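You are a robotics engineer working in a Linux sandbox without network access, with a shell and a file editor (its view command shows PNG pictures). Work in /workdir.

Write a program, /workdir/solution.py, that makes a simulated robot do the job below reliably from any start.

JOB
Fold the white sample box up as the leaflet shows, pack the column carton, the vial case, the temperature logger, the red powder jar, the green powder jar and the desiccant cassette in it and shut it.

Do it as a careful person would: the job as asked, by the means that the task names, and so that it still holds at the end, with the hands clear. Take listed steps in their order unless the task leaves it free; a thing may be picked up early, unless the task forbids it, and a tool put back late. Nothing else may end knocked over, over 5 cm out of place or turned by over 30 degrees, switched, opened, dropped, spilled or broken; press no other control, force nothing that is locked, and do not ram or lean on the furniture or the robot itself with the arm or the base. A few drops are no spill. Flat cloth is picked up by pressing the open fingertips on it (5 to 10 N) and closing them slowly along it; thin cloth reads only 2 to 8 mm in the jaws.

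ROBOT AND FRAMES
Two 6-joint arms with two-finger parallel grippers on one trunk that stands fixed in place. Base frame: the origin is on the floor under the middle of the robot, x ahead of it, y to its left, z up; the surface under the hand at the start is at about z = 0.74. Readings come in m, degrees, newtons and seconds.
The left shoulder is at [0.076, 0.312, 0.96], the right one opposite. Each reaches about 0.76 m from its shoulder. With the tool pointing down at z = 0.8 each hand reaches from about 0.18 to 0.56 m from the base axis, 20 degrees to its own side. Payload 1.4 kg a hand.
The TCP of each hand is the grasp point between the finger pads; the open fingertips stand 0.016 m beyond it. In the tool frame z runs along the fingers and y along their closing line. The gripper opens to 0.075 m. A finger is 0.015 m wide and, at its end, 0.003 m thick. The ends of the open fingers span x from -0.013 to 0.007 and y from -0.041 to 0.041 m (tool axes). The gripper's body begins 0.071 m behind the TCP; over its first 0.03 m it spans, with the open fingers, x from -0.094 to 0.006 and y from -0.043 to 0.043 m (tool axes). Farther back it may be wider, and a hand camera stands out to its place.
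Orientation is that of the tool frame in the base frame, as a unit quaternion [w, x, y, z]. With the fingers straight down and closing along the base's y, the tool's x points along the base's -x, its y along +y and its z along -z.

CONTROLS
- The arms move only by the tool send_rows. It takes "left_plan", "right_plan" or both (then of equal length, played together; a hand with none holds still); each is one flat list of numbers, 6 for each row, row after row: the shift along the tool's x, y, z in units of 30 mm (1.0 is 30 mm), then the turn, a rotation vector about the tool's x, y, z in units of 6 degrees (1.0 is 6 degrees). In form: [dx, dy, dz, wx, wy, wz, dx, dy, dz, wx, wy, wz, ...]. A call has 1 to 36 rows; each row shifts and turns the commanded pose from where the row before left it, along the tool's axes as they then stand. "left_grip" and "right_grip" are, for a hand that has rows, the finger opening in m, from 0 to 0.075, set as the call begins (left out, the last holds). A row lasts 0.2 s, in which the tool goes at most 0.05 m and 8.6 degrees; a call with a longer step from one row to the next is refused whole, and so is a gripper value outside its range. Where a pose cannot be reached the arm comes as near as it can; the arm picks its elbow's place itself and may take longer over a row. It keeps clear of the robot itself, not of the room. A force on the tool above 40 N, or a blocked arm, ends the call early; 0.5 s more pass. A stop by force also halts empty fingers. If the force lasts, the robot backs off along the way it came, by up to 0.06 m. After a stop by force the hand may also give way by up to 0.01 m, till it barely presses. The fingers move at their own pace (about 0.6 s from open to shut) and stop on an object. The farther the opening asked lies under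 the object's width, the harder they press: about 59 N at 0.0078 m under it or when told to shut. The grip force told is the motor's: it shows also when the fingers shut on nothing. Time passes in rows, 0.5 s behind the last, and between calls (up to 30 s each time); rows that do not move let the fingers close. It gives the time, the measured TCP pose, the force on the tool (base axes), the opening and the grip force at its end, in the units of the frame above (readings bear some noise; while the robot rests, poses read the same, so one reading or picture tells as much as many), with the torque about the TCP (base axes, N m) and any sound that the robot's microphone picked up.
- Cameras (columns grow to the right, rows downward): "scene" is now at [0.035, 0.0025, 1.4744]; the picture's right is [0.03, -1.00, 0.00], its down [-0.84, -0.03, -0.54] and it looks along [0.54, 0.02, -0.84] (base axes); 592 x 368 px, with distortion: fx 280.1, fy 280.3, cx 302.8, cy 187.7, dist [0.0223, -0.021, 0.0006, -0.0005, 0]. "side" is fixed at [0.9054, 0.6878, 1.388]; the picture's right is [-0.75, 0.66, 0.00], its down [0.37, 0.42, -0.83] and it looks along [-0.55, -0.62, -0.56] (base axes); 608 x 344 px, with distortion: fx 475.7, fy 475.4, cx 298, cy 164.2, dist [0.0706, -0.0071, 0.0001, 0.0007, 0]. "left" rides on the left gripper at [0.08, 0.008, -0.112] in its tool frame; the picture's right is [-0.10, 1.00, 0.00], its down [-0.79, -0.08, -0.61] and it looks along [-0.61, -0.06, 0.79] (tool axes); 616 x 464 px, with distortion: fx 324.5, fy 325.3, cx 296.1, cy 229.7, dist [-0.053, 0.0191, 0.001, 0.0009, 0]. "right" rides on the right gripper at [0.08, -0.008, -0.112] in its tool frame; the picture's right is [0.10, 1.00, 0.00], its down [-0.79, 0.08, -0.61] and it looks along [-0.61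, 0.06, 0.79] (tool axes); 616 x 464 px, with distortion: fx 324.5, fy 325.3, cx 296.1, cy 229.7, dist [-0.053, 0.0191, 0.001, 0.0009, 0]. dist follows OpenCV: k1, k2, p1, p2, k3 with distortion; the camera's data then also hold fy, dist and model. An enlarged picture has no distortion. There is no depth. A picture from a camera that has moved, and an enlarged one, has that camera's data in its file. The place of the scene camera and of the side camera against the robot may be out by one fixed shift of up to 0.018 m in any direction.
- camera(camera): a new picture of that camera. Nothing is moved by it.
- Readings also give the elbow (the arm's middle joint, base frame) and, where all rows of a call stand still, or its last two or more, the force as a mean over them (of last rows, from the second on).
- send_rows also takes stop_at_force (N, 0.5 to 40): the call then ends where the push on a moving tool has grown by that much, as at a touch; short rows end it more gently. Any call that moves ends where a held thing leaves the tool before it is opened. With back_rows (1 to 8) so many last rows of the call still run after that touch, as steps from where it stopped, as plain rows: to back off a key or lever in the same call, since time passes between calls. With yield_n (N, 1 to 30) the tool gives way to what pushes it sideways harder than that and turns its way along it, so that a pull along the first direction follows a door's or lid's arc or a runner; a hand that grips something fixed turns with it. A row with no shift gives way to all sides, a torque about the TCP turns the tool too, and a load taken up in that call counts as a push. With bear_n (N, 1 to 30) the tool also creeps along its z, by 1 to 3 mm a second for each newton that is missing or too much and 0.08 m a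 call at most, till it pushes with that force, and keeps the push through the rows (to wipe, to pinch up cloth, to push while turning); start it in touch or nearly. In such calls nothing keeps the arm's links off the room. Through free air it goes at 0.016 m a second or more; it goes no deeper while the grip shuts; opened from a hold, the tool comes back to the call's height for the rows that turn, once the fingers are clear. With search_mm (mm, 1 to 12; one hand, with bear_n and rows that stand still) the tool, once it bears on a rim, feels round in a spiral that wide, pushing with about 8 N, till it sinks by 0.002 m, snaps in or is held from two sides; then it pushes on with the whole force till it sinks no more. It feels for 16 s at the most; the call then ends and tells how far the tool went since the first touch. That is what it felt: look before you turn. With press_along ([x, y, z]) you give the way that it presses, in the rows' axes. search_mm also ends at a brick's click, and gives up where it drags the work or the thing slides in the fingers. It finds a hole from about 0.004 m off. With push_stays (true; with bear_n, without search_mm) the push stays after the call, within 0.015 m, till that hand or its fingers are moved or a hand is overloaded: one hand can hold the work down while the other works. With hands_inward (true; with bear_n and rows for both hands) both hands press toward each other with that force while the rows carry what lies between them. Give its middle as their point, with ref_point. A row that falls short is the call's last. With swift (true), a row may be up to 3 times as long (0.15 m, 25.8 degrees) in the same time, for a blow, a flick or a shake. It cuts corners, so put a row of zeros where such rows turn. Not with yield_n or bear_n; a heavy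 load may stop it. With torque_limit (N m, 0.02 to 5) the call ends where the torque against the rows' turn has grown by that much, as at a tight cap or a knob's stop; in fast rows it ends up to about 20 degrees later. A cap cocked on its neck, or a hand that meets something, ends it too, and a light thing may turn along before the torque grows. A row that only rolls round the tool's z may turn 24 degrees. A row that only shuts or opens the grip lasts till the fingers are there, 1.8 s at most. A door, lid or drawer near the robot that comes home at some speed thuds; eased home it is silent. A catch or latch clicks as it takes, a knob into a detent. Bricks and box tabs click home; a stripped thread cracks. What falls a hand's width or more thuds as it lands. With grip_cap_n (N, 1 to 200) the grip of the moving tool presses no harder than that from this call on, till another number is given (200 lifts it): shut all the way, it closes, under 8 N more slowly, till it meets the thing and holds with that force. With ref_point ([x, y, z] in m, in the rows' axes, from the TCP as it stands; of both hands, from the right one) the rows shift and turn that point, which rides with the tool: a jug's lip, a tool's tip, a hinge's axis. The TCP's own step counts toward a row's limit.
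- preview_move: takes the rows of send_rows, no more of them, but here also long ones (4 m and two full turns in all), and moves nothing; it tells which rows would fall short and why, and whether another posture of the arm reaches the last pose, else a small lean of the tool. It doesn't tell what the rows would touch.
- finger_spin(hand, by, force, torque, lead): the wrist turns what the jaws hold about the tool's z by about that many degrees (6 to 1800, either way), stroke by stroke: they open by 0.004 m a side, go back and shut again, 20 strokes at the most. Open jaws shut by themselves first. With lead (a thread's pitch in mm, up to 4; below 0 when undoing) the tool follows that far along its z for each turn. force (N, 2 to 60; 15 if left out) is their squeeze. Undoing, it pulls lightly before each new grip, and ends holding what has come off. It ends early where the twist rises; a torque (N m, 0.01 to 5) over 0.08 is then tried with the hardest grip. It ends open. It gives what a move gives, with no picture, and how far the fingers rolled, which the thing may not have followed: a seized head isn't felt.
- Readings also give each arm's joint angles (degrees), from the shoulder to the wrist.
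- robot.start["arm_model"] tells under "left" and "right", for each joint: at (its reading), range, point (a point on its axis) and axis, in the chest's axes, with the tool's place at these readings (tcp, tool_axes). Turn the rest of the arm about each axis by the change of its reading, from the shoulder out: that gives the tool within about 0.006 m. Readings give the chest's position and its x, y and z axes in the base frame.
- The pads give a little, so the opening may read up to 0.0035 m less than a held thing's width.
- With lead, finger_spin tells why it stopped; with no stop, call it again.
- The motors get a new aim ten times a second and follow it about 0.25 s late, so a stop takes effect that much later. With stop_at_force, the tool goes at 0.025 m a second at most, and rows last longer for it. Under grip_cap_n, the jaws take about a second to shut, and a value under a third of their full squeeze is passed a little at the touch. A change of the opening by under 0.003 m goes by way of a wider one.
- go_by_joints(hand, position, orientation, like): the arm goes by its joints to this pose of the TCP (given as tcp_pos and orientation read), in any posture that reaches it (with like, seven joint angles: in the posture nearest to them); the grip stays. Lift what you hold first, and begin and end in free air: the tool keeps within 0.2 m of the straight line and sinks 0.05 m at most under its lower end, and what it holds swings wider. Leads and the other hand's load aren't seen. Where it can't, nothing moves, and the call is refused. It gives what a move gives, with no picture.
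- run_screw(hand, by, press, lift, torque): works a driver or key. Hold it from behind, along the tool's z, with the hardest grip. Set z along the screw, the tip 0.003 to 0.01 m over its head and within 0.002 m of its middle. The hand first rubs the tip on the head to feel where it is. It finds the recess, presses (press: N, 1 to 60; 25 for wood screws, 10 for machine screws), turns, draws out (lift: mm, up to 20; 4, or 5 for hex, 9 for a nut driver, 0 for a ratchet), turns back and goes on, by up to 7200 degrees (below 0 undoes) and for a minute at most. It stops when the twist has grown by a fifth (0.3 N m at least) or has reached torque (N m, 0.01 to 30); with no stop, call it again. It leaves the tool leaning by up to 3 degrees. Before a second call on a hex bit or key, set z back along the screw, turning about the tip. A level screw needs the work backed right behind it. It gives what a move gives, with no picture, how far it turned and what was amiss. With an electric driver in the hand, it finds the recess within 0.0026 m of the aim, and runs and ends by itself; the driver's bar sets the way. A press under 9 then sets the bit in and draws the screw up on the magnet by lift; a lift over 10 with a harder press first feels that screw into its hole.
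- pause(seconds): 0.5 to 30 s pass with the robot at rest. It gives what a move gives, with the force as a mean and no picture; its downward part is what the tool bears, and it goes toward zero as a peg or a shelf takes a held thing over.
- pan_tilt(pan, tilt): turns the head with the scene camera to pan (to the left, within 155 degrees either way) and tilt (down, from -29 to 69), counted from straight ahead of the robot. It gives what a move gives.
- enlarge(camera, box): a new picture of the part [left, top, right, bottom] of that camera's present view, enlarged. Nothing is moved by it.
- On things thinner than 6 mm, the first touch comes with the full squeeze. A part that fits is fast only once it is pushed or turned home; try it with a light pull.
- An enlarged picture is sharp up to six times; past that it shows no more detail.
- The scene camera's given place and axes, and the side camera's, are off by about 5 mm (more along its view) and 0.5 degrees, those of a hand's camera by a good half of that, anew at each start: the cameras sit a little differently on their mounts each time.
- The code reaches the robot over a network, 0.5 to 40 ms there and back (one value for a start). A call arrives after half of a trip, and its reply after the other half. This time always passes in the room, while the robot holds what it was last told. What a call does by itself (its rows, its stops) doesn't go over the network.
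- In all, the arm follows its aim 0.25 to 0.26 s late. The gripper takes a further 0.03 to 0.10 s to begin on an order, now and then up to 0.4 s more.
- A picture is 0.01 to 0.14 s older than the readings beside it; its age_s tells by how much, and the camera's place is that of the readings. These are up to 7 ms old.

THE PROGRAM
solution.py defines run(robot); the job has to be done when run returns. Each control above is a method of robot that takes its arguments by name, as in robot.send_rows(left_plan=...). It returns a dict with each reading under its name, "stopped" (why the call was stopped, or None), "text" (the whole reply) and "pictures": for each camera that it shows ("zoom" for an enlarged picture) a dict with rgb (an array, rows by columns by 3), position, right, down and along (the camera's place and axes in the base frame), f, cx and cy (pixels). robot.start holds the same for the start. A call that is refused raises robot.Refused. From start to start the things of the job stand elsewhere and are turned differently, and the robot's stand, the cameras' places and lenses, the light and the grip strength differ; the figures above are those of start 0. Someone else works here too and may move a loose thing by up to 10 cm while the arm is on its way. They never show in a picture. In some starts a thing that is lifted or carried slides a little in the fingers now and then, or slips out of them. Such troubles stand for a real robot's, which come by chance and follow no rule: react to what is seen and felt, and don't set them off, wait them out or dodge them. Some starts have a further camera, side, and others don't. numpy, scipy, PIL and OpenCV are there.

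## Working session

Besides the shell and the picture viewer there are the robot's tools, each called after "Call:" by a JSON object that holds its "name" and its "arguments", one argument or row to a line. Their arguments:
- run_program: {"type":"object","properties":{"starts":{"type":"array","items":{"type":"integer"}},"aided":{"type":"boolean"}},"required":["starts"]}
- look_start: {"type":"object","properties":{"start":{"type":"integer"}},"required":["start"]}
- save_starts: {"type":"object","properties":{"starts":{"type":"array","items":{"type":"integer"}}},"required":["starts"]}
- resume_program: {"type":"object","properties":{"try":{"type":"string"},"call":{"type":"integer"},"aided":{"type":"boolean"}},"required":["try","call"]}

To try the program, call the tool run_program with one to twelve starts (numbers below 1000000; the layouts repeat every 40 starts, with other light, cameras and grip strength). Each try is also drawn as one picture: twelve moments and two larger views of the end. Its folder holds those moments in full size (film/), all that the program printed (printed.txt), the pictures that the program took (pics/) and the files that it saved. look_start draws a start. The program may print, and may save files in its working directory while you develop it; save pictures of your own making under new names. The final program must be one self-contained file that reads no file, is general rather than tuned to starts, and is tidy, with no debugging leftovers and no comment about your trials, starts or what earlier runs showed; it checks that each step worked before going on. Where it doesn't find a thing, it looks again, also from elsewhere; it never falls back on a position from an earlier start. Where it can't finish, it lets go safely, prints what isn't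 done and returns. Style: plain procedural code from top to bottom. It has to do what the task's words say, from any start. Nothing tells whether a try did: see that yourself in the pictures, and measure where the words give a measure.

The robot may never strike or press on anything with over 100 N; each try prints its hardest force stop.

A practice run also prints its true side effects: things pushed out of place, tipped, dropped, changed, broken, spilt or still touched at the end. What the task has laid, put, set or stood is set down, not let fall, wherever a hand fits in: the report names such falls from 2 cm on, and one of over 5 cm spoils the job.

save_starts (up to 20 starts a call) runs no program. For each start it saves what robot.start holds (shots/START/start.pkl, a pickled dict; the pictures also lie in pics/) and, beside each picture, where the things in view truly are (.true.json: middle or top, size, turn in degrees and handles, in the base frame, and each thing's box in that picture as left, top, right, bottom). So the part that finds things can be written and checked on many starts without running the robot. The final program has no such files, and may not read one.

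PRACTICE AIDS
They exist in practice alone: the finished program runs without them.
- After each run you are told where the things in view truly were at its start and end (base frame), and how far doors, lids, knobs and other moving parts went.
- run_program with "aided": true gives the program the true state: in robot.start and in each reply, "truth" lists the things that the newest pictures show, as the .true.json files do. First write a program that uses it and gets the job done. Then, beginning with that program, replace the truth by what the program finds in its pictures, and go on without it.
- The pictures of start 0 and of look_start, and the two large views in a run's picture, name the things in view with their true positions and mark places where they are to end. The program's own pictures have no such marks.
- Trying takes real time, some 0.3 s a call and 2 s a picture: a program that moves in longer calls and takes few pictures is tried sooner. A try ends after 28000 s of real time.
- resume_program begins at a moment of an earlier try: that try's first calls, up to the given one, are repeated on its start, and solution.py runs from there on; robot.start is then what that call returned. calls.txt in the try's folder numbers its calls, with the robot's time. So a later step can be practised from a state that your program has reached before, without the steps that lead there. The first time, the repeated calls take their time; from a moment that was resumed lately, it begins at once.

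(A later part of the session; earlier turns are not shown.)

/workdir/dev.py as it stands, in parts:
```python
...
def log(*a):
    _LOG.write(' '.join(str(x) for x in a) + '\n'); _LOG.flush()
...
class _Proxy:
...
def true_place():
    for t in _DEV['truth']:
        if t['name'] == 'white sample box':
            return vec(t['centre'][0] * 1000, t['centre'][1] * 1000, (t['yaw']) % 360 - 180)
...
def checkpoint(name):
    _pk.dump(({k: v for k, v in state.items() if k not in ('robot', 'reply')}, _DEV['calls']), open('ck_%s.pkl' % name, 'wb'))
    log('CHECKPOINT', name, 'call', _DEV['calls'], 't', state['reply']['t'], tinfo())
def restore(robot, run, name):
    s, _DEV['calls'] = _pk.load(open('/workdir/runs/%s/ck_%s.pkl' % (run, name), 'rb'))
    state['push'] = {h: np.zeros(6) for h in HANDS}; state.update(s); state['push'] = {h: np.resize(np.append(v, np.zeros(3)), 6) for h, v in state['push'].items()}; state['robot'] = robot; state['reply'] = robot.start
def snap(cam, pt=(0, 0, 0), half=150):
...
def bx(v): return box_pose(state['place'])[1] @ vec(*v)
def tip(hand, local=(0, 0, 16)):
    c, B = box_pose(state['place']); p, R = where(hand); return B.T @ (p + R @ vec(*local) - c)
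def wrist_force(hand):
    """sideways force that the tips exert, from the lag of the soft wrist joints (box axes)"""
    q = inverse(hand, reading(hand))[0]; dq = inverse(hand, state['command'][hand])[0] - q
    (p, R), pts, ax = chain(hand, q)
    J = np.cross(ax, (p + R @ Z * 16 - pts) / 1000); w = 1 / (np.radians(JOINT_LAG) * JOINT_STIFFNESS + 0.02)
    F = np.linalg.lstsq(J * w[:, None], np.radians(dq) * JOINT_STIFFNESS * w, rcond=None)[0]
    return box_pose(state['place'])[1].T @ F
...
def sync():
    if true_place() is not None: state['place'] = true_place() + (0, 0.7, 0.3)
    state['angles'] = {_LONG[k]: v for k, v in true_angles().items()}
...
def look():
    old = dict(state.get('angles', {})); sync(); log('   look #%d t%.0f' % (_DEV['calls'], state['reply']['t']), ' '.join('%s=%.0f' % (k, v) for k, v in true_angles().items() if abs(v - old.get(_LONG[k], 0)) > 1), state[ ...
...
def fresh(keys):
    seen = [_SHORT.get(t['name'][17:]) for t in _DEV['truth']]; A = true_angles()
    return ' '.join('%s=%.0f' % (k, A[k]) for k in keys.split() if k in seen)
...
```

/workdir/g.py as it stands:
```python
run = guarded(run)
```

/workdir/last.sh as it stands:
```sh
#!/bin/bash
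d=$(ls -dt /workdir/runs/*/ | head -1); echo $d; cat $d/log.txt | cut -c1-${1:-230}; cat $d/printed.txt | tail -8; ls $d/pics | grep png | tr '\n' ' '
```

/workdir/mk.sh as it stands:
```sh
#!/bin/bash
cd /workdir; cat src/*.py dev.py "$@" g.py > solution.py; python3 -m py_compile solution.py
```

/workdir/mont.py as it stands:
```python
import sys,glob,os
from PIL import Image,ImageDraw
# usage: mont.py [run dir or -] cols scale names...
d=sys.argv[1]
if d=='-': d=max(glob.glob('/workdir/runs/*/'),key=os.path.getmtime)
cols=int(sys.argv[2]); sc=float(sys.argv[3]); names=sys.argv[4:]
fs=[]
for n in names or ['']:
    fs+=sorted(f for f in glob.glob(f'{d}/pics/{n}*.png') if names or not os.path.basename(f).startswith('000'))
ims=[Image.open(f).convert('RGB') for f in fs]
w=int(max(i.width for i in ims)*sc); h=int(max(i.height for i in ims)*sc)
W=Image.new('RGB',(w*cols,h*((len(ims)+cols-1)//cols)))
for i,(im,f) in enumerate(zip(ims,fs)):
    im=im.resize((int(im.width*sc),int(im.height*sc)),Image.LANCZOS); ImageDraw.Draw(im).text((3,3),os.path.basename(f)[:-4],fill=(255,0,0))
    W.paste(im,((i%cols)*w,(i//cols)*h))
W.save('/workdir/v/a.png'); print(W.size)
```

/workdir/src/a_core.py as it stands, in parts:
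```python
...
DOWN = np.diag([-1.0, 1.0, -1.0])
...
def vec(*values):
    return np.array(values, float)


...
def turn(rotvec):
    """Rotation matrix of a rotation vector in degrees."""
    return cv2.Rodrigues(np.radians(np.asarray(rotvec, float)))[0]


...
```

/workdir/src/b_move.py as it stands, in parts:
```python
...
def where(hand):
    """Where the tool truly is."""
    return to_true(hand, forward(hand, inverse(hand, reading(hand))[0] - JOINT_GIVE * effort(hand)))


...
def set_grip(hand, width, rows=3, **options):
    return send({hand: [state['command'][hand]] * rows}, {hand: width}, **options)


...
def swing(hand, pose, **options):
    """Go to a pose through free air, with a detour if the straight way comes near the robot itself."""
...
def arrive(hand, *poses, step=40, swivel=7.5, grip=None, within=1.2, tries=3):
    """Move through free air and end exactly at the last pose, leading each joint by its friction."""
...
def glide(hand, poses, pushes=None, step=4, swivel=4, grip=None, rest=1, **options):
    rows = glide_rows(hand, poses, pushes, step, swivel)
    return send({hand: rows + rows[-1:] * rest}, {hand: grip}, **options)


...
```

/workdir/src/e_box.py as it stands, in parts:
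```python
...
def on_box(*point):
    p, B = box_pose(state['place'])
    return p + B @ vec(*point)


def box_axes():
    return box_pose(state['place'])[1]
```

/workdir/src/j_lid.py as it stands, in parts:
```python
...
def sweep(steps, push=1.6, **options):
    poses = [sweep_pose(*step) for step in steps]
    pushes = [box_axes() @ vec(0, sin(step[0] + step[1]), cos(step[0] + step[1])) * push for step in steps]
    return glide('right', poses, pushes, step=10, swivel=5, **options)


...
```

```bash
cd /workdir && for f in e5 e26 e27 e29 e30 e31 e32 e33; do echo "#### $f"; cat $f.py; done; ls runs | tail -5; ls start0/pics
```

```text
#### e5
def run(robot):
    robot = _Proxy(robot); begin(robot)
    if 'side' in robot.start['pictures']:
        pic = robot.start['pictures']['side']; state['side'] = make_view(pic, given_pose(pic))
    t0 = _tm.process_time()
    park('left', 'right')
    place = find_blank(); log('coarse', place, true_place(), _tm.process_time() - t0)
    views = survey(place)
    place, sightings = calibrate(views, place); log(len(views), len(sightings), _tm.process_time() - t0)
    place, res = adjust(sightings, place); log('fine', place, true_place(), res, _tm.process_time() - t0)
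    for h in HANDS: log(h, np.round(state['offsets'][h], 2).tolist(), state['mount_error'][h], state['base_error'][h])
    view = scene_view(blank_corners(place))
    rough, share = match_blank(view, place, (36, 36), place[2] + np.arange(-8, 9, 2), 3)
    seen, info, count = sight_blank(view, rough)
    state['scene_error'] = difference(view['given'], compose(box_pose(place), seen)); log('scene', share, count, state['scene_error'])
    state['place'] = place
    scene_view()
    state['reply'] = robot.pause(seconds=0.5)
    checkpoint('cal')
#### e26
def run(robot):
    robot = _Proxy(robot); restore(robot, '053_start17', 'walls'); look()
    _DEV['trace'] = False
    slide_box(vec(385, -195, 2))
    for side, end in (('near', 'front'), ('near', 'back'), ('far', 'back'), ('far', 'front')):
        fold_ear(side, end); look()
    checkpoint('ears')
    crease_flap('inner wall', 66); checkpoint('inner'); crease_flap('front wall', 35); checkpoint('front')
#### e27
def hp(y,z,roll,width,lean=20,x=-76):
    R = box_axes() @ turn(-X * roll) @ turn(-Y * lean) @ DOWN
    return on_box(x, y, z) - R @ vec(6, -width / 2, 16), R
def front_opening(pin, roll, angle):
    return (pin + 49.5 * cos(angle) + 1.5 * sin(angle)) * cos(roll) + (49.5 * sin(angle) - 1.3) * sin(roll)
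def stand_front(goal):
    crease = crease_at('front wall', 1, 20)
    pin = min(69 - crease['width'] * cos(crease['angle']) - 1.3 * sin(crease['angle']), 33)
    if not straddle(crease, pin): return crease
    if crease['angle'] < 40:
        bear(crease, [(pin, 75, -2)], 22, share=0.8); bear(crease, [(pin, 67, -2)], 22, share=0.8, grip=front_opening(pin - 3, 20, 62), grip_cap_n=11, rest=2); roll_up(crease, (-2, 20), 22); rlog(crease, 'rolled')
        steps = (30, goal),
    else:
        bear(crease, [(pin, 75, -2)], 17, 0.15, share=0.9)
        steps = (12, 58), (24, 73), (34, goal)
    for roll, angle in steps:
        pin = bite_now(crease)[0] - 2; w = min(front_opening(pin, roll, angle), 72)
        bear(crease, [(pin + 2, w, roll)], 18, 0.22, rest=2, grip=w, grip_cap_n=40); rlog(crease, 'F%d' % angle)
    return crease
def leave_front(crease):
    pin, width, roll = bite_now(crease)
    bear(crease, [(pin, 75, roll)], 10, 0, step=9, grip=75, grip_cap_n=200)
    glide('right', [bite_pose(crease, pin + 2, 75, roll, 4), bite_pose(crease, max(pin, 25), 75, roll * 0.8, 25), bite_pose(crease, 25, 75, roll * 0.3, 85)], step=14, swivel=7, rest=0)
def gap():
    log('   gap %.0f' % clearance('left', aim('left'), opening('left'), aim('right')))
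def run(robot):
    robot = _Proxy(robot); restore(robot, '054_start17', 'inner'); look(); _DEV['trace'] = False
    crease_flap('front wall', 20)
    crease = stand_front(80); set_grip('right', None, rows=22); leave_front(crease); look(); checkpoint('front')
    swing('left', hp(150, 110, 28, 44), grip=44, grip_cap_n=200)
    crease = stand_front(86); sync(); checkpoint('die')
    arrive('left', hp(63, 98, 28, 46), hp(63, 80, 28, 46), step=15, within=2, grip=46); hemlog(63, 80)
    for beta, f in ((-8, 2), (8, 5), (25, 7), (42, 8), (58, 8)):
        y, z = 89 - 32 * cos(beta), 57 - 32 * sin(beta)
        pose = hp(y, z, 28, 46)
        ok = glide('left', [pose], [wrench(pose[1], bx((0, f * sin(max(beta, 0)), -f * cos(beta))), vec(6, -23, 16))], rest=2); hemlog(y, z); gap()
        if not ok or tip('left', (6, -23, 16))[2] > z + 14: break
    checkpoint('plunged'); snap('side', (0, 60, 30), 130)
#### e29
def hp(y,z,roll,width,lean=11,x=-79):
    R = box_axes() @ turn(-X * roll) @ turn(-Y * lean) @ DOWN
    return on_box(x, y, z) - R @ vec(6, -width / 2, 16), R
def front_opening(pin, roll, angle):
    return (pin + 49.5 * cos(angle) + 1.5 * sin(angle)) * cos(roll) + (49.5 * sin(angle) - 1.3) * sin(roll)
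def stand_front(goal, x=14):
    crease = crease_at('front wall', 1, x)
    pin = min(69 - crease['width'] * cos(crease['angle']) - 1.3 * sin(crease['angle']), 33)
    if not straddle(crease, pin): return crease
    bear(crease, [(pin, 75, -2)], 17, 0.15, share=0.9)
    for roll, angle in (12, 58), (24, 73), (34, goal):
        pin = bite_now(crease)[0] - 2; w = min(front_opening(pin, roll, angle), 72)
        bear(crease, [(pin + 2, w, roll)], 18, 0.22, rest=2, grip=w, grip_cap_n=40); rlog(crease, 'F%d' % angle)
    return crease
def gap():
    log('   gap %.0f' % clearance('left', aim('left'), opening('left'), aim('right')), 'Fr', wrist_force('right').round())
def run(robot):
    robot = _Proxy(robot); restore(robot, '056_start17', 'front'); look(); _DEV['trace'] = False
    swing('left', hp(150, 110, 28, 44), grip=44, grip_cap_n=200)
    crease = stand_front(85); sync(); checkpoint('die')
    arrive('left', hp(63, 98, 28, 46), hp(63, 80, 28, 46), step=15, within=2, grip=46); hemlog(63, 80)
    for beta, f in ((-8, 2), (8, 5), (25, 7), (42, 8), (58, 8)):
        y, z = 89 - 32 * cos(beta), 57 - 32 * sin(beta)
        pose = hp(y, z, 28, 46)
        ok = glide('left', [pose], [wrench(pose[1], bx((0, f * sin(max(beta, 0)), -f * cos(beta))), vec(6, -23, 16))], rest=2); hemlog(y, z); gap()
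        if not ok or tip('left', (6, -23, 16))[2] > z + 14: break
    checkpoint('plunged'); snap('side', (0, 60, 30), 130)
#### e30
def hp(y,z,roll,width,lean=6,x=-79):
    R = box_axes() @ turn(-X * roll) @ turn(-Y * lean) @ DOWN
    return on_box(x, y, z) - R @ vec(6, -width / 2, 16), R
def leave_front(crease):
    pin, width, roll = bite_now(crease)
    bear(crease, [(pin, 75, roll)], 10, 0, step=9, grip=75, grip_cap_n=200)
    glide('right', [bite_pose(crease, pin + 2, 75, roll, 4), bite_pose(crease, max(pin, 25), 75, roll * 0.8, 25), bite_pose(crease, 25, 75, roll * 0.3, 85)], step=14, swivel=7, rest=0)
def gap():
    log('   gap %.0f' % clearance('left', aim('left'), opening('left'), aim('right')), 'Fr', wrist_force('right').round())
def run(robot):
    robot = _Proxy(robot); restore(robot, '059_start17', 'die'); look(); _DEV['trace'] = False
    crease = crease_at('front wall', 1, 14)
    arrive('left', hp(63, 98, 28, 46), hp(63, 80, 28, 46), step=15, within=2, grip=46); hemlog(63, 80)
    for beta, f in ((-8, 2), (8, 5), (25, 7), (42, 8), (58, 8)):
        y, z = 89 - 32 * cos(beta), 57 - 32 * sin(beta)
        pose = hp(y, z, 28 if beta < 50 else 22, 46)
        ok = glide('left', [pose], [wrench(pose[1], bx((0, f * sin(max(beta, 0)), -f * cos(beta))), vec(6, -23, 16))], rest=2); hemlog(y, z); gap()
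        if not ok or tip('left', (6, -23, 16))[2] > z + 14: return
    checkpoint('plunged')
    for y, z, roll, w, fy, fz in ((73, 27, 16, 28, 6, -5), (75, 26, 12, 16, 2, -6)):
        pose = hp(y, z, roll, w)
        ok = glide('left', [pose], [wrench(pose[1], bx((0, fy, fz)))], grip=w if w > 20 else 0, grip_cap_n=55, rest=3); hemlog(y, z); gap()
        if not ok: break
    checkpoint('pinched'); snap('side', (0, 60, 30), 130)
#### e31
def hp(y,z,roll,width,lean=3,x=-79):
    R = box_axes() @ turn(-X * roll) @ turn(-Y * lean) @ DOWN
    return on_box(x, y, z) - R @ vec(6, -width / 2, 16), R
def run(robot):
    robot = _Proxy(robot); restore(robot, '060_start17', 'pinched'); look(); _DEV['trace'] = False
    p, R = where('right')
    glide('right', [(p, R), (p + bx((8, 1, 12)), R), (p + bx((30, -8, 40)), R), (p + bx((45, -30, 70)), R), (p + bx((45, -110, 110)), R)], step=12, rest=0, grip=opening('right') + 3, grip_cap_n=200)
    hemlog(0, 0); stand_by(); sync(); hemlog(0, 0); checkpoint('alone')
    for y, z, roll, w, fy, fz in ((78, 34, 4, 12, 0, -5), (74, 32, 2, 22, 1, -2), (74, 14, 2, 22, 1, -7), (79, 14, 0, 10, 0, -5)):
        pose = hp(y, z, roll, w)
        ok = glide('left', [pose], [wrench(pose[1], bx((0, fy, fz)))], grip=w if w > 20 else 0, grip_cap_n=200, rest=3); hemlog(y, z)
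        if not ok: break
    checkpoint('deep')
    for roll in (-5, -10, -15):
        pose = hp(79, 12, roll, 10)
        ok = glide('left', [pose], [wrench(pose[1], bx((0, 0, -15)))], rest=3); hemlog(roll, 0)
    checkpoint('clamped'); snap('side', (0, 60, 30), 130)
#### e32
def run(robot):
    robot = _Proxy(robot); restore(robot, '066_start17', 'above'); look(); _DEV['trace'] = False
    R = box_axes() @ turn(X * 6) @ turn(Y * 8) @ turn(-Z * 65) @ DOWN
    def on(z): return on_box(86, 83, z) - R @ vec(-3, 0, 16), R
    def say(tag): log(tag, tip('right', (-3, 0, 16)), force('right'), 'o%.1f g%.0f' % (opening('left'), state['reply']['left_grip_force']), wrist_force('left').round(), ' '.join('%s=%.1f' % (k, true_angles()[k]) for k in 'F T I nS fS'.split()))
    p, Q = where('left'); glide('left', [(p, Q)], grip=0, grip_cap_n=6, rest=5); say('loose')
    for N, rest in ((10, 2), (20, 4), (30, 10), (30, 25)):
        ok = glide('right', [on(53)], [wrench(R, -Z * N)], rest=rest); say(N)
    checkpoint('pressed')
    for w in (14, 18, 24, 30, 18, 12, 0, 14, 0, 14):
        set_grip('left', w, rows=6, grip_cap_n=30); say('w%d' % w)
    snap('side', (0, 60, 30), 130)
#### e33
def run(robot):
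    robot = _Proxy(robot); restore(robot, '069_start17', 'hem'); look()
    slide_box(vec(398, -110, 0))
    crease_flap('near wing', 88, 157); checkpoint('nw'); slide_box(vec(365, -110, 0)); crease_flap('far wing', 88, 157); checkpoint('wings')
    crease_flap('lid flap', 50); checkpoint('flap60'); crease_flap('lid flap', 88, 160); checkpoint('flap90')
    snap('side', (0, -100, 30), 220)
069_start17
070_start17
071_start17
072_start17
073_start17
000_left.json
000_left.png
000_right.json
000_right.png
000_scene.json
000_scene.png
000_side.json
000_side.png
```

```bash
cd /workdir && ./last.sh 200; python3 mont.py - 1 1.6; cat runs/073_start17/printed.txt | tail -20; ls runs/073_start17
```

```text
/workdir/runs/073_start17/
   look #417 t838  [ 363. -113.   -1.]
B=46 L=13 LF=94 [ 363. -114.   -1.] gap 4.852242948469424
   look #427 t866 B=14 L=13 [ 363. -113.   -1.]
CHECKPOINT lifted call 427 t 866.0 nS=89 fS=89 nFE~90 fFE~90 nBE=86 fBE~85 F=90 T=85 I=94 B=14 L~13 nW~93 fW~90 LF=95 box [ 363. -114.   -1.]
(22, 6) L=2 LF=95 [ 363. -114.   -1.] gap 26.334103626582205
(35, 12) B=39 L=7 LF=95 [ 363. -114.   -1.] gap 32.24597757696675
(55, 14) B=58 L=11 LF=95 [ 363. -114.   -1.] gap 47.328332377876734
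(75, 14) B=79 L=10 LF=95 [ 363. -114.   -1.] gap 46.71292880675418
(90, 15) B=90 L=15 LF=95 [ 363. -114.   -1.] gap 49.25177716551889
(90, 30) B=90 L=31 LF=95 [ 363. -114.   -1.] gap 25.83524471349523
   look #437 t895 B=90 L=14 [ 363. -113.   -1.]
CHECKPOINT raised call 437 t 894.7 nS=89 fS~89 nFE~90 fFE~90 nBE=86 fBE~85 F=89 T=85 I=94 B~90 L=14 nW=93 fW~90 LF=95 box [ 363. -114.   -1.]
(60, 14) L=16 LF=95 nW=93 fW=90 [ 363. -115.   -1.] gap 47.69422362188172
(80, 16) L=20 LF=95 nW=93 fW=90 [ 363. -115.   -1.] gap 38.42541438066783
(90, 22) L=24 LF=95 nW=93 fW=90 [ 363. -115.   -1.] gap -3.9330473270634556
(90, 35) L=36 LF=95 nW=93 fW=90 [ 363. -115.   -1.] gap -28.59549309609249
CHECKPOINT half call 447 t 911.6 nS=89 fS~89 nFE~90 fFE~90 nBE~86 fBE~85 F=90 T=85 I=96 B~90 L=36 nW=93 fW=90 LF=95 box [ 363. -115.   -1.]
523_zoom.png (972, 553)
calls.txt
ck_half.pkl
ck_lifted.pkl
ck_raised.pkl
film
film.png
log.txt
pics
printed.txt
solution.py
```

View /workdir/v/a.png

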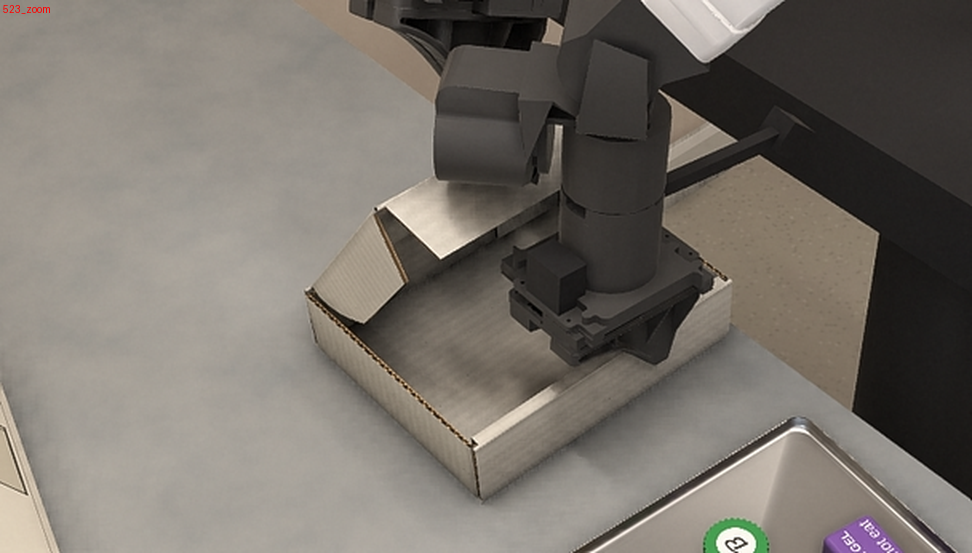

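```bash
cd /workdir && cat > e35.py <<'EOF'
def top_pose(y, z, roll=10, lean=10, x=0):
    R = box_axes() @ turn(X * roll) @ turn(-Y * lean) @ DOWN
    return on_box(x, y, z) - R @ vec(0, 0, 16), R
def run(robot):
    robot = _Proxy(robot); restore(robot, '073_start17', 'half'); look()
    p, R = where('left')
    glide('left', [(p, R), (p, R), (p + Z * 35, R), (p + Z * 45 + bx((0, 100, 0)), R), (p + Z * 100 + bx((0, 200, 0)), R)], step=20, grip=20, grip_cap_n=200, rest=0)
    log('left away', fresh('B L LF nW fW'), true_place())
    for step in ((90, 45), (90, 55), (90, 65), (90, 72)):
        sweep([step], rest=0); log(step, fresh('B L LF nW fW'), true_place(), tip('right'), wrist_force('right'))
    checkpoint('low'); snap('side', (0, 0, 50), 140)
    for step in ((90, 78), (90, 84), (90, 90)):
        sweep([step], rest=2); log(step, fresh('B L LF nW fW'), true_place(), tip('right'), wrist_force('right'))
    snap('side', (0, 0, 50), 140)
EOF
./mk.sh e35.py
```

```text
(no output)
```

Call:
{"name": "resume_program", "arguments": {
  "try": "073_start17",
  "call": 447,
  "aided": true
}}

```text
start 17: the program ran to its end; ended at 924 s after 10 calls; force stops 0; side effects: sample box lid is still touched; picture: runs/074_start17/film.png
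truly, at the start (base frame, m): white sample box middle [0.433, -0.177, 0.741], turned 175.0 degrees; column carton middle [0.537, 0.143, 0.754], turned -93.0 degrees; white sample box inside top [0.433, -0.178, 0.743], turned 175.0 degrees; vial case middle [0.471, 0.191, 0.754], turned -102.0 degrees; temperature logger middle [0.462, 0.098, 0.752], turned -16.0 degrees; red powder jar middle [0.4, 0.206, 0.754], turned -96.0 degrees; green powder jar middle [0.39, 0.107, 0.754], turned -96.0 degrees; desiccant cassette middle [0.338, 0.162, 0.753], turned -101.0 degrees; steel sample tray middle [0.437, 0.152, 0.746], turned -96.0 degrees; white sample box right front ear middle [0.317, -0.054, 0.741], turned to -0.0 degrees (shut 90.0, open 0.0); white sample box right side middle [0.307, -0.166, 0.741], turned to 0.0 degrees (shut 90.0, open 0.0); white sample box inner wall middle [0.446, -0.012, 0.741], turned to -0.0 degrees (shut 90.0, open 0.0); white sample box wall top middle [0.444, -0.039, 0.741], turned to -0.0 degrees (shut 90.0, open 0.0); white sample box front wall middle [0.442, -0.066, 0.741], turned to -0.0 degrees (shut 90.0, open 0.0); white sample box right back ear middle [0.299, -0.276, 0.741], turned to 0.0 degrees (shut 90.0, open 0.0); white sample box back wall middle [0.424, -0.287, 0.741], turned to -0.0 degrees (shut 90.0, open 0.0)
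truly, at the end (base frame, m): white sample box middle [0.363, -0.039, 0.741], turned 174.0 degrees; column carton middle [0.537, 0.143, 0.754], turned -93.0 degrees; white sample box inside top [0.363, -0.041, 0.743], turned 174.0 degrees; vial case middle [0.471, 0.191, 0.754], turned -102.0 degrees; temperature logger middle [0.462, 0.098, 0.752], turned -16.0 degrees; red powder jar middle [0.4, 0.206, 0.754], turned -96.0 degrees; green powder jar middle [0.39, 0.107, 0.754], turned -96.0 degrees; desiccant cassette middle [0.338, 0.162, 0.753], turned -101.0 degrees; white sample box lid middle [0.362, -0.046, 0.809], turned to 75.4 degrees (shut 90.0, open 0.0); white sample box back wall middle [0.354, -0.125, 0.766], turned to 90.5 degrees (shut 90.0, open 0.0); white sample box lid flap middle [0.37, 0.035, 0.81], turned to 94.6 degrees (shut 90.0, open 0.0); white sample box right lid wing middle [0.267, -0.029, 0.792], turned to 93.2 degrees (shut 90.0, open 0.0); white sample box left lid wing middle [0.459, -0.048, 0.792], turned to 90.2 degrees (shut 90.0, open 0.0); white sample box left back ear middle [0.429, -0.13, 0.766], turned to 90.0 degrees (shut 90.0, open 0.0); white sample box right back ear middle [0.28, -0.115, 0.766], turned to 90.0 degrees (shut 90.0, open 0.0); white sample box wall top middle [0.371, 0.044, 0.79], turned to 83.3 degrees (shut 90.0, open 0.0)
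truly, parts that move: white sample box right front ear turns from 90 (shut) to 0 (open) degrees: -0 at the start, -0 to -0 on the way, -0 at the end; white sample box right side turns from 90 (shut) to 0 (open) degrees: 0 at the start, 0 to 89 on the way, 89 at the end; white sample box inner wall turns from 90 (shut) to 0 (open) degrees: -0 at the start, -0 to 95.5 on the way, 95.5 at the end; white sample box wall top turns from 90 (shut) to 0 (open) degrees: -0 at the start, -0 to 85.4 on the way, 83.3 at the end; white sample box front wall turns from 90 (shut) to 0 (open) degrees: -0 at the start, -0 to 89.8 on the way, 89.8 at the end; white sample box right back ear turns from 90 (shut) to 0 (open) degrees: 0 at the start, 0 to 90.1 on the way, 90 at the end; white sample box back wall turns from 90 (shut) to 0 (open) degrees: -0 at the start, -0 to 90.5 on the way, 90.5 at the end; white sample box lid flap turns from 90 (shut) to 0 (open) degrees: 94.5 at the start, 94.5 to 95.5 on the way, 94.6 at the end
```

```bash
cd /workdir && ./last.sh 200; python3 mont.py - 2 1
```

```text
/workdir/runs/074_start17/
   look #447 t912 I=96 L=36 [ 363. -114.   -1.]
left away B=78 L=23 LF=95 nW=93 fW=90 [365. -45.  -3.]
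(90, 45) B=83 L=25 LF=95 nW=93 fW=90 [363. -39.  -6.] [ -1.9   8.1 143.9] [-1.   0.   0.6]
(90, 55) B=90 L=26 LF=95 nW=93 fW=90 [363. -39.  -6.] [ -1.9  22.  125.8] [-1.  -0.   1.2]
(90, 65) B=90 L=38 LF=95 nW=93 fW=90 [363. -39.  -6.] [ -3.5  29.1 105.2] [-0.5  1.5 -0.2]
(90, 72) B=90 L=53 LF=95 nW=93 fW=90 [363. -39.  -6.] [-2.4 39.6 91.9] [-0.1  0.9 -0.9]
CHECKPOINT low call 452 t 919.9 nS~89 fS~89 nFE~90 fFE~90 nBE=90 fBE=90 F~90 T=83 I~96 B=90 L=53 nW=93 fW=90 LF=95 box [363. -39.  -6.]
(90, 78) B=90 L=66 LF=95 nW=93 fW=90 [363. -39.  -6.] [-1.6 47.5 78.9] [ 0.1  0.1 -0.8]
(90, 84) B=90 L=75 LF=95 nW=93 fW=90 [363. -39.  -6.] [-0.6 49.4 68.2] [ 0.6  0.6 -4.8]
(90, 90) B=90 L=75 LF=95 nW=93 fW=90 [363. -39.  -6.] [-1.6 48.7 66.9] [  2.7   3.5 -12.5]
529_zoom.png 533_zoom.png (1216, 346)
```

View /workdir/v/a.png

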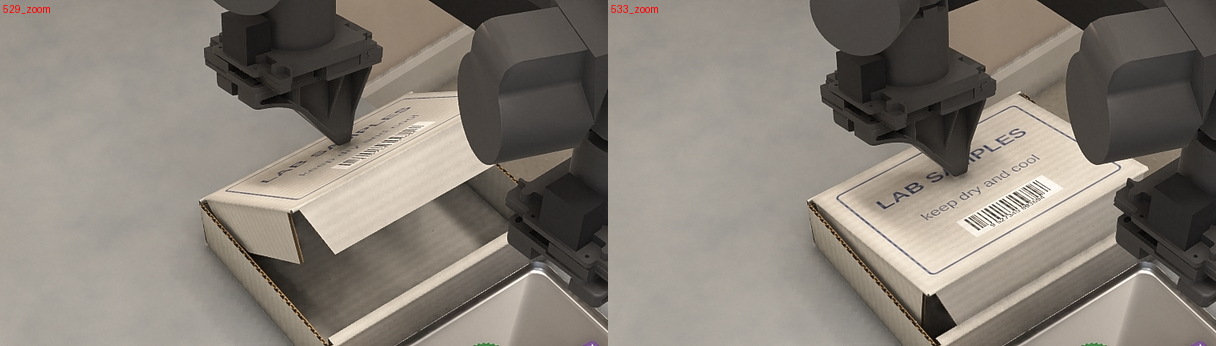

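```bash
cd /workdir && cat > e35.py <<'EOF'
def top_pose(y, z, roll=10, lean=10, x=0):
    R = box_axes() @ turn(X * roll) @ turn(-Y * lean) @ DOWN
    return on_box(x, y, z) - R @ vec(0, 0, 16), R
def say(tag): log(tag, fresh('B L LF nW fW T I F'), true_place(), tip('right'), wrist_force('right'))
def run(robot):
    robot = _Proxy(robot); restore(robot, '074_start17', 'low'); look()
    for y, z, fy, fz in ((48, 75, 0, -1.5), (44, 70, -1, -2), (38, 67, -2, -3), (32, 62, -2, -3), (30, 56, -2, -3), (30, 52, -1, -4), (30, 51, 0, -8)):
        glide('right', [top_pose(y, z)], bx((0, fy, fz)), rest=3); say((y, z))
    checkpoint('shut'); snap('side', (0, 0, 50), 140)
    set_grip('right', None, rows=30); say('dwell')
    for z in (56, 65, 80, 120):
        glide('right', [top_pose(30, z)], rest=4); say(z)
    snap('side', (0, 0, 50), 140)
EOF
./mk.sh e35.py
```

```text
(no output)
```

Call:
{"name": "resume_program", "arguments": {
  "try": "074_start17",
  "call": 452,
  "aided": true
}}

```text
start 17: the program ran to its end; ended at 954 s after 14 calls; force stops 0; side effects: sample box lid is still touched; picture: runs/075_start17/film.png
truly, at the start (base frame, m): white sample box middle [0.433, -0.177, 0.741], turned 175.0 degrees; column carton middle [0.537, 0.143, 0.754], turned -93.0 degrees; white sample box inside top [0.433, -0.178, 0.743], turned 175.0 degrees; vial case middle [0.471, 0.191, 0.754], turned -102.0 degrees; temperature logger middle [0.462, 0.098, 0.752], turned -16.0 degrees; red powder jar middle [0.4, 0.206, 0.754], turned -96.0 degrees; green powder jar middle [0.39, 0.107, 0.754], turned -96.0 degrees; desiccant cassette middle [0.338, 0.162, 0.753], turned -101.0 degrees; steel sample tray middle [0.437, 0.152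, 0.746], turned -96.0 degrees; white sample box right front ear middle [0.317, -0.054, 0.741], turned to -0.0 degrees (shut 90.0, open 0.0); white sample box right side middle [0.307, -0.166, 0.741], turned to 0.0 degrees (shut 90.0, open 0.0); white sample box inner wall middle [0.446, -0.012, 0.741], turned to -0.0 degrees (shut 90.0, open 0.0); white sample box wall top middle [0.444, -0.039, 0.741], turned to -0.0 degrees (shut 90.0, open 0.0); white sample box front wall middle [0.442, -0.066, 0.741], turned to -0.0 degrees (shut 90.0, open 0.0); white sample box right back ear middle [0.299, -0.276, 0.741], turned to 0.0 degrees (shut 90.0, open 0.0); white sample box back wall middle [0.424, -0.287, 0.741], turned to -0.0 degrees (shut 90.0, open 0.0)
truly, at the end (base frame, m): white sample box middle [0.363, -0.018, 0.741], turned 172.0 degrees; column carton middle [0.541, 0.157, 0.754], turned -95.0 degrees; white sample box inside top [0.363, -0.02, 0.743], turned 172.0 degrees; vial case middle [0.477, 0.208, 0.754], turned -104.0 degrees; temperature logger middle [0.464, 0.115, 0.752], turned -18.0 degrees; red powder jar middle [0.407, 0.225, 0.754], turned -98.0 degrees; green powder jar middle [0.393, 0.126, 0.754], turned -98.0 degrees; desiccant cassette middle [0.343, 0.183, 0.753], turned -103.0 degrees; white sample box lid middle [0.36, -0.041, 0.832], turned to 64.2 degrees (shut 90.0, open 0.0); white sample box lid flap middle [0.371, 0.037, 0.858], turned to 94.5 degrees (shut 90.0, open 0.0); white sample box right lid wing middle [0.267, -0.015, 0.818], turned to 93.2 degrees (shut 90.0, open 0.0); white sample box wall top middle [0.375, 0.064, 0.79], turned to 83.2 degrees (shut 90.0, open 0.0); white sample box left lid wing middle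 [0.458, -0.042, 0.818], turned to 90.1 degrees (shut 90.0, open 0.0); white sample box inner wall middle [0.374, 0.061, 0.767], turned to 95.8 degrees (shut 90.0, open 0.0); white sample box front wall middle [0.375, 0.068, 0.766], turned to 89.4 degrees (shut 90.0, open 0.0); white sample box back wall middle [0.351, -0.107, 0.766], turned to 83.8 degrees (shut 90.0, open 0.0)
truly, parts that move: white sample box right front ear turns from 90 (shut) to 0 (open) degrees: -0 at the start, -0 to 89.6 on the way, 89.6 at the end; white sample box right side turns from 90 (shut) to 0 (open) degrees: 0 at the start, 0 to 89 on the way, 89 at the end; white sample box inner wall turns from 90 (shut) to 0 (open) degrees: -0 at the start, -0 to 95.8 on the way, 95.8 at the end; white sample box wall top turns from 90 (shut) to 0 (open) degrees: -0 at the start, -0 to 85 on the way, 83.2 at the end; white sample box front wall turns from 90 (shut) to 0 (open) degrees: -0 at the start, -0 to 89.8 on the way, 89.4 at the end; white sample box right back ear turns from 90 (shut) to 0 (open) degrees: 0 at the start, 0 to 90.1 on the way, 90.1 at the end; white sample box back wall turns from 90 (shut) to 0 (open) degrees: -0 at the start, -0 to 90.5 on the way, 83.8 at the end; white sample box lid flap turns from 90 (shut) to 0 (open) degrees: 94.9 at the start, 92.5 to 94.9 on the way, 94.5 at the end
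```

```bash
cd /workdir && ./last.sh 200; python3 mont.py - 2 1
```

```text
/workdir/runs/075_start17/
   look #452 t920 nBE=90 fBE=90 T=83 L=53 [363. -38.  -6.]
(48, 75) B=90 L=75 LF=94 nW=93 fW=90 T=83 I=96 F=89 [363. -19.  -8.] [-2.3 28.4 77.5] [ 0.2  4.  -5.3]
(44, 70) B=90 L=75 LF=94 nW=93 fW=90 T=83 I=96 F=89 [363. -19.  -8.] [-3.1 27.9 76.4] [ 1.   4.2 -9.5]
(38, 67) B=90 L=76 LF=94 nW=93 fW=90 T=83 I=96 F=89 [363. -19.  -8.] [-1.7 27.4 75.9] [  1.2   2.2 -10.5]
(32, 62) B=90 L=76 LF=93 nW=93 fW=90 T=83 I=96 F=89 [363. -19.  -8.] [-0.9 25.7 75.6] [  1.5   2.3 -11.7]
(30, 56) B=89 L=77 LF=92 nW=93 fW=90 T=83 I=96 F=89 [363. -19.  -8.] [-1.9 25.4 75. ] [  2.1   3.3 -14.2]
(30, 52) B=90 L=76 LF=94 nW=93 fW=90 T=83 I=96 F=89 [363. -19.  -8.] [-3.1 27.3 74.8] [  2.5   5.  -17.2]
(30, 51) B=90 L=75 LF=94 nW=93 fW=90 T=83 I=96 F=89 [363. -19.  -8.] [-2.9 28.2 74.6] [  2.6   5.5 -20.7]
CHECKPOINT shut call 459 t 938.7 nS~89 fS~89 nFE~90 fFE~90 nBE~90 fBE~90 F=89 T=83 I=96 B=90 L=75 nW=93 fW=90 LF=94 box [363. -19.  -8.]
dwell B=90 L=75 LF=95 nW=93 fW=90 T=83 I=96 F=89 [363. -18.  -8.] [-2.9 28.3 74.5] [  2.6   5.5 -20.7]
56 B=90 L=75 LF=95 nW=93 fW=90 T=83 I=96 F=89 [363. -18.  -8.] [-1.9 27.8 76.5] [  2.    4.3 -10.7]
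65 B=90 L=75 LF=95 nW=93 fW=90 T=83 I=96 F=89 [363. -18.  -8.] [-1.5 28.  77.1] [ 1.2  2.5 -6.1]
80 B=90 L=74 LF=95 nW=93 fW=90 T=83 I=96 F=89 [363. -18.  -8.] [-1.1 27.6 80.7] [ 0.1  0.7 -1.5]
120 B=84 L=64 LF=94 nW=93 fW=90 T=83 I=96 F=89 [363. -18.  -8.] [ -1.9  27.  118. ] [-0.5 -0.2  2.4]
538_zoom.png 544_zoom.png (1216, 346)
```

View /workdir/v/a.png

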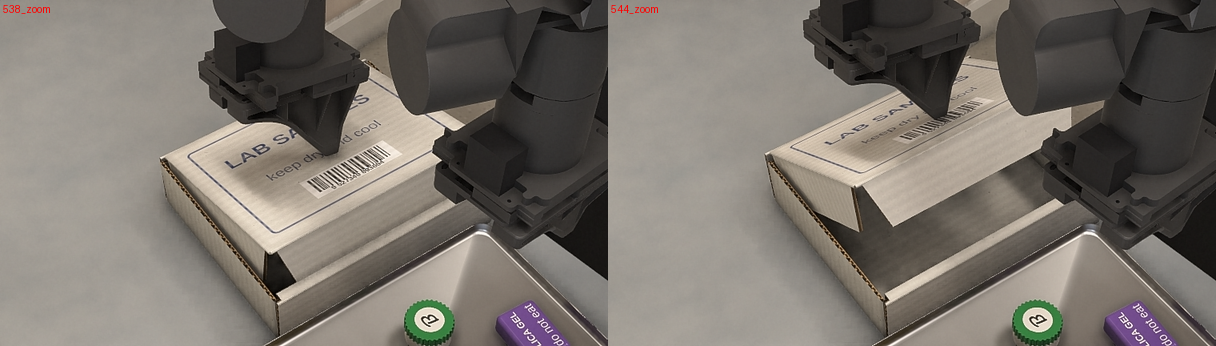

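```bash
cd /workdir && cat > e35.py <<'EOF'
def top_pose(y, z, roll=25, lean=10, x=0):
    R = box_axes() @ turn(X * roll) @ turn(-Y * lean) @ DOWN
    return on_box(x, y, z) - R @ vec(0, 0, 16), R
def tuck_pose(y, z):
    R = box_axes() @ turn(-X * 55) @ DOWN
    return on_box(0, y, z) - R @ vec(0, 0, 16), R
def say(tag): log(tag, fresh('B L LF nW fW T I F'), true_place(), tip('right'), wrist_force('right'), tip('left'))
def run(robot):
    robot = _Proxy(robot); restore(robot, '074_start17', 'low'); look()
    glide('right', [top_pose(-20, 84), top_pose(20, 92)], rest=3); say('top'); sync()
    swing('left', tuck_pose(130, 110), grip=0, grip_cap_n=20)
    arrive('left', tuck_pose(95, 74), step=15); say('near')
    glide('left', [tuck_pose(68, 72)], bx((0, -1, 0)), rest=2); say('tuck')
    for z in (84, 78, 74):
        glide('right', [top_pose(20, z)], bx((0, 0, -2)), rest=2); say(z)
    snap('side', (0, 0, 50), 140)
    glide('left', [tuck_pose(95, 80), tuck_pose(180, 140)], step=20, rest=0); say('left out'); checkpoint('tucked')
    for z, f in ((66, 2), (58, 3), (52, 4), (51, 10)):
        glide('right', [top_pose(20, z)], bx((0, 0, -f)), rest=2); say(z)
    checkpoint('shut'); snap('side', (0, 0, 50), 140)
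    set_grip('right', None, rows=30); say('dwell')
    for z in (56, 65, 80, 120):
        glide('right', [top_pose(20, z)], rest=4); say(z)
    snap('side', (0, 0, 50), 140)
EOF
./mk.sh e35.py
```

```text
(no output)
```

Call:
{"name": "resume_program", "arguments": {
  "try": "074_start17",
  "call": 452,
  "aided": true
}}

```text
start 17: the program ran to its end; ended at 961 s after 23 calls; force stops 0; side effects: sample box lid is still touched; picture: runs/076_start17/film.png
truly, at the start (base frame, m): white sample box middle [0.433, -0.177, 0.741], turned 175.0 degrees; column carton middle [0.537, 0.143, 0.754], turned -93.0 degrees; white sample box inside top [0.433, -0.178, 0.743], turned 175.0 degrees; vial case middle [0.471, 0.191, 0.754], turned -102.0 degrees; temperature logger middle [0.462, 0.098, 0.752], turned -16.0 degrees; red powder jar middle [0.4, 0.206, 0.754], turned -96.0 degrees; green powder jar middle [0.39, 0.107, 0.754], turned -96.0 degrees; desiccant cassette middle [0.338, 0.162, 0.753], turned -101.0 degrees; steel sample tray middle [0.437, 0.152, 0.746], turned -96.0 degrees; white sample box right front ear middle [0.317, -0.054, 0.741], turned to -0.0 degrees (shut 90.0, open 0.0); white sample box right side middle [0.307, -0.166, 0.741], turned to 0.0 degrees (shut 90.0, open 0.0); white sample box inner wall middle [0.446, -0.012, 0.741], turned to -0.0 degrees (shut 90.0, open 0.0); white sample box wall top middle [0.444, -0.039, 0.741], turned to -0.0 degrees (shut 90.0, open 0.0); white sample box front wall middle [0.442, -0.066, 0.741], turned to -0.0 degrees (shut 90.0, open 0.0); white sample box right back ear middle [0.299, -0.276, 0.741], turned to 0.0 degrees (shut 90.0, open 0.0); white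 sample box back wall middle [0.424, -0.287, 0.741], turned to -0.0 degrees (shut 90.0, open 0.0)
truly, at the end (base frame, m): white sample box middle [0.362, -0.036, 0.741], turned 174.0 degrees; column carton middle [0.537, 0.144, 0.754], turned -93.0 degrees; white sample box inside top [0.362, -0.038, 0.743], turned 174.0 degrees; vial case middle [0.472, 0.194, 0.754], turned -102.0 degrees; temperature logger middle [0.462, 0.1, 0.752], turned -16.0 degrees; red powder jar middle [0.401, 0.209, 0.754], turned -96.0 degrees; green powder jar middle [0.39, 0.109, 0.754], turned -96.0 degrees; desiccant cassette middle [0.338, 0.165, 0.753], turned -101.0 degrees; white sample box lid flap middle [0.369, 0.023, 0.849], turned to 94.4 degrees (shut 90.0, open 0.0); white sample box lid middle [0.36, -0.056, 0.828], turned to 67.6 degrees (shut 90.0, open 0.0); white sample box wall top middle [0.371, 0.047, 0.79], turned to 83.2 degrees (shut 90.0, open 0.0); white sample box right lid wing middle [0.266, -0.034, 0.814], turned to 93.2 degrees (shut 90.0, open 0.0); white sample box left lid wing middle [0.458, -0.055, 0.814], turned to 90.1 degrees (shut 90.0, open 0.0); white sample box inner wall middle [0.371, 0.043, 0.767], turned to 95.9 degrees (shut 90.0, open 0.0); white sample box front wall middle [0.371, 0.05, 0.766], turned to 89.4 degrees (shut 90.0, open 0.0); white sample box right front ear middle [0.299, 0.055, 0.766], turned to 89.6 degrees (shut 90.0, open 0.0)
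truly, parts that move: white sample box right front ear turns from 90 (shut) to 0 (open) degrees: -0 at the start, -0 to 89.6 on the way, 89.6 at the end; white sample box right side turns from 90 (shut) to 0 (open) degrees: 0 at the start, 0 to 89 on the way, 89 at the end; white sample box inner wall turns from 90 (shut) to 0 (open) degrees: -0 at the start, -0 to 95.9 on the way, 95.9 at the end; white sample box wall top turns from 90 (shut) to 0 (open) degrees: -0 at the start, -0 to 83.3 on the way, 83.2 at the end; white sample box front wall turns from 90 (shut) to 0 (open) degrees: -0 at the start, -0 to 89.4 on the way, 89.4 at the end; white sample box right back ear turns from 90 (shut) to 0 (open) degrees: 0 at the start, 0 to 0 on the way, 0 at the end; white sample box back wall turns from 90 (shut) to 0 (open) degrees: -0 at the start, -0 to 90.5 on the way, 90.5 at the end; white sample box lid turns from 90 (shut) to 0 (open) degrees: 52.7 at the start, 52.7 to 91.9 on the way, 67.6 at the end
```

```bash
cd /workdir && ./last.sh 200; python3 mont.py - 2 1
```

```text
/workdir/runs/076_start17/
   look #452 t920 nBE=90 fBE=90 T=83 L=53 [363. -38.  -6.]
top B=90 L=70 LF=94 nW=93 fW=90 T=83 I=96 F=89 [363. -36.  -6.] [ 0.2 16.1 89.5] [-0.6  0.1  0.6] [-54.1 209.1 123.5]
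near L=70 LF=94 nW=93 fW=90 T=83 I=96 F=89 [363. -36.  -6.] [ 0.4 13.6 89.7] [-0.6 -0.1  0.9] [ 0.6 95.8 76.1]
tuck L=70 LF=103 nW=93 fW=90 T=83 I=96 F=89 [363. -36.  -6.] [ 0.4 13.7 89.8] [-0.5 -0.1  0.8] [-0.8 73.2 73.5]
84 L=75 LF=103 nW=93 fW=90 T=83 I=96 F=89 [363. -37.  -6.] [ 0.4 16.2 80.1] [-0.5  0.9 -1.5] [-1.1 74.3 70.4]
78 L=78 LF=103 nW=93 fW=90 T=83 I=96 F=89 [363. -37.  -6.] [ 0.1 16.5 76. ] [-0.3  1.5 -3.2] [-1.  74.5 69.5]
74 L=80 LF=102 nW=93 fW=90 T=83 I=96 F=89 [363. -37.  -6.] [ 0.  16.6 72.6] [-0.   1.7 -2.8] [-0.7 75.  68.4]
left out B=90 L=80 LF=95 nW=93 fW=90 T=83 I=96 F=89 [363. -37.  -6.] [ 0.  16.9 72.1] [-0.1  1.5 -2.7] [  0.6 184.6 139.4]
CHECKPOINT tucked call 464 t 939.7 nS~89 fS~89 nFE~90 fFE~90 nBE~90 fBE~90 F=89 T=83 I=96 B=90 L=80 nW=93 fW=90 LF=95 box [363. -37.  -6.]
66 B=90 L=86 LF=94 nW=93 fW=90 T=83 I=96 F=89 [362. -37.  -6.] [-1.7 17.3 61.1] [-0.6 -0.2 -1. ] [  1.  185.3 139.2]
58 B=90 L=91 LF=94 nW=93 fW=90 T=83 I=96 F=89 [362. -37.  -6.] [-0.2 16.1 52.2] [-0.3  0.1 -1.8] [  1.  185.3 139.3]
52 B=90 L=92 LF=95 nW=93 T=83 I=96 F=89 [362. -38.  -6.] [-1.5 16.7 48.7] [-0.   1.7 -5.4] [  1.  185.3 139.4]
51 B=90 L=92 LF=95 nW=93 T=83 I=96 F=89 [362. -38.  -6.] [-1.3 17.6 48.2] [-0.1  0.7 -8.8] [  1.1 185.3 139.4]
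CHECKPOINT shut call 468 t 944.9 nS~89 fS~89 nFE=90 fFE~90 nBE~90 fBE~90 F=89 T=83 I=96 B=90 L=92 nW=93 fW~90 LF=95 box [362. -38.  -6.]
dwell B=90 L=92 LF=95 nW=93 T=83 I=96 F=89 [362. -38.  -6.] [-1.3 17.6 48.2] [-0.1  0.7 -8.8] [  1.4 185.5 139.7]
56 L=91 LF=94 nW=93 fW=90 T=83 I=96 F=89 [362. -38.  -6.] [-1.2 18.  53. ] [-0.6 -0.8  2.1] [  1.5 185.4 139.9]
65 L=86 LF=94 nW=93 fW=90 T=83 I=96 F=89 [362. -37.  -6.] [ 0.5 19.9 63.6] [-0.7 -0.7  1.8] [  1.6 185.5 139.9]
80 L=82 LF=94 nW=93 fW=90 T=83 I=96 F=89 [362. -37.  -6.] [-0.1 20.  78.8] [-0.7 -1.1  2.1] [  1.7 185.5 140. ]
120 L=68 LF=94 nW=93 fW=90 T=83 I=96 F=89 [362. -36.  -6.] [  0.8  19.9 116.6] [-1.  -2.1  3.5] [  1.8 185.5 140.2]
542_zoom.png 548_zoom.png 554_zoom.png (1216, 692)
```

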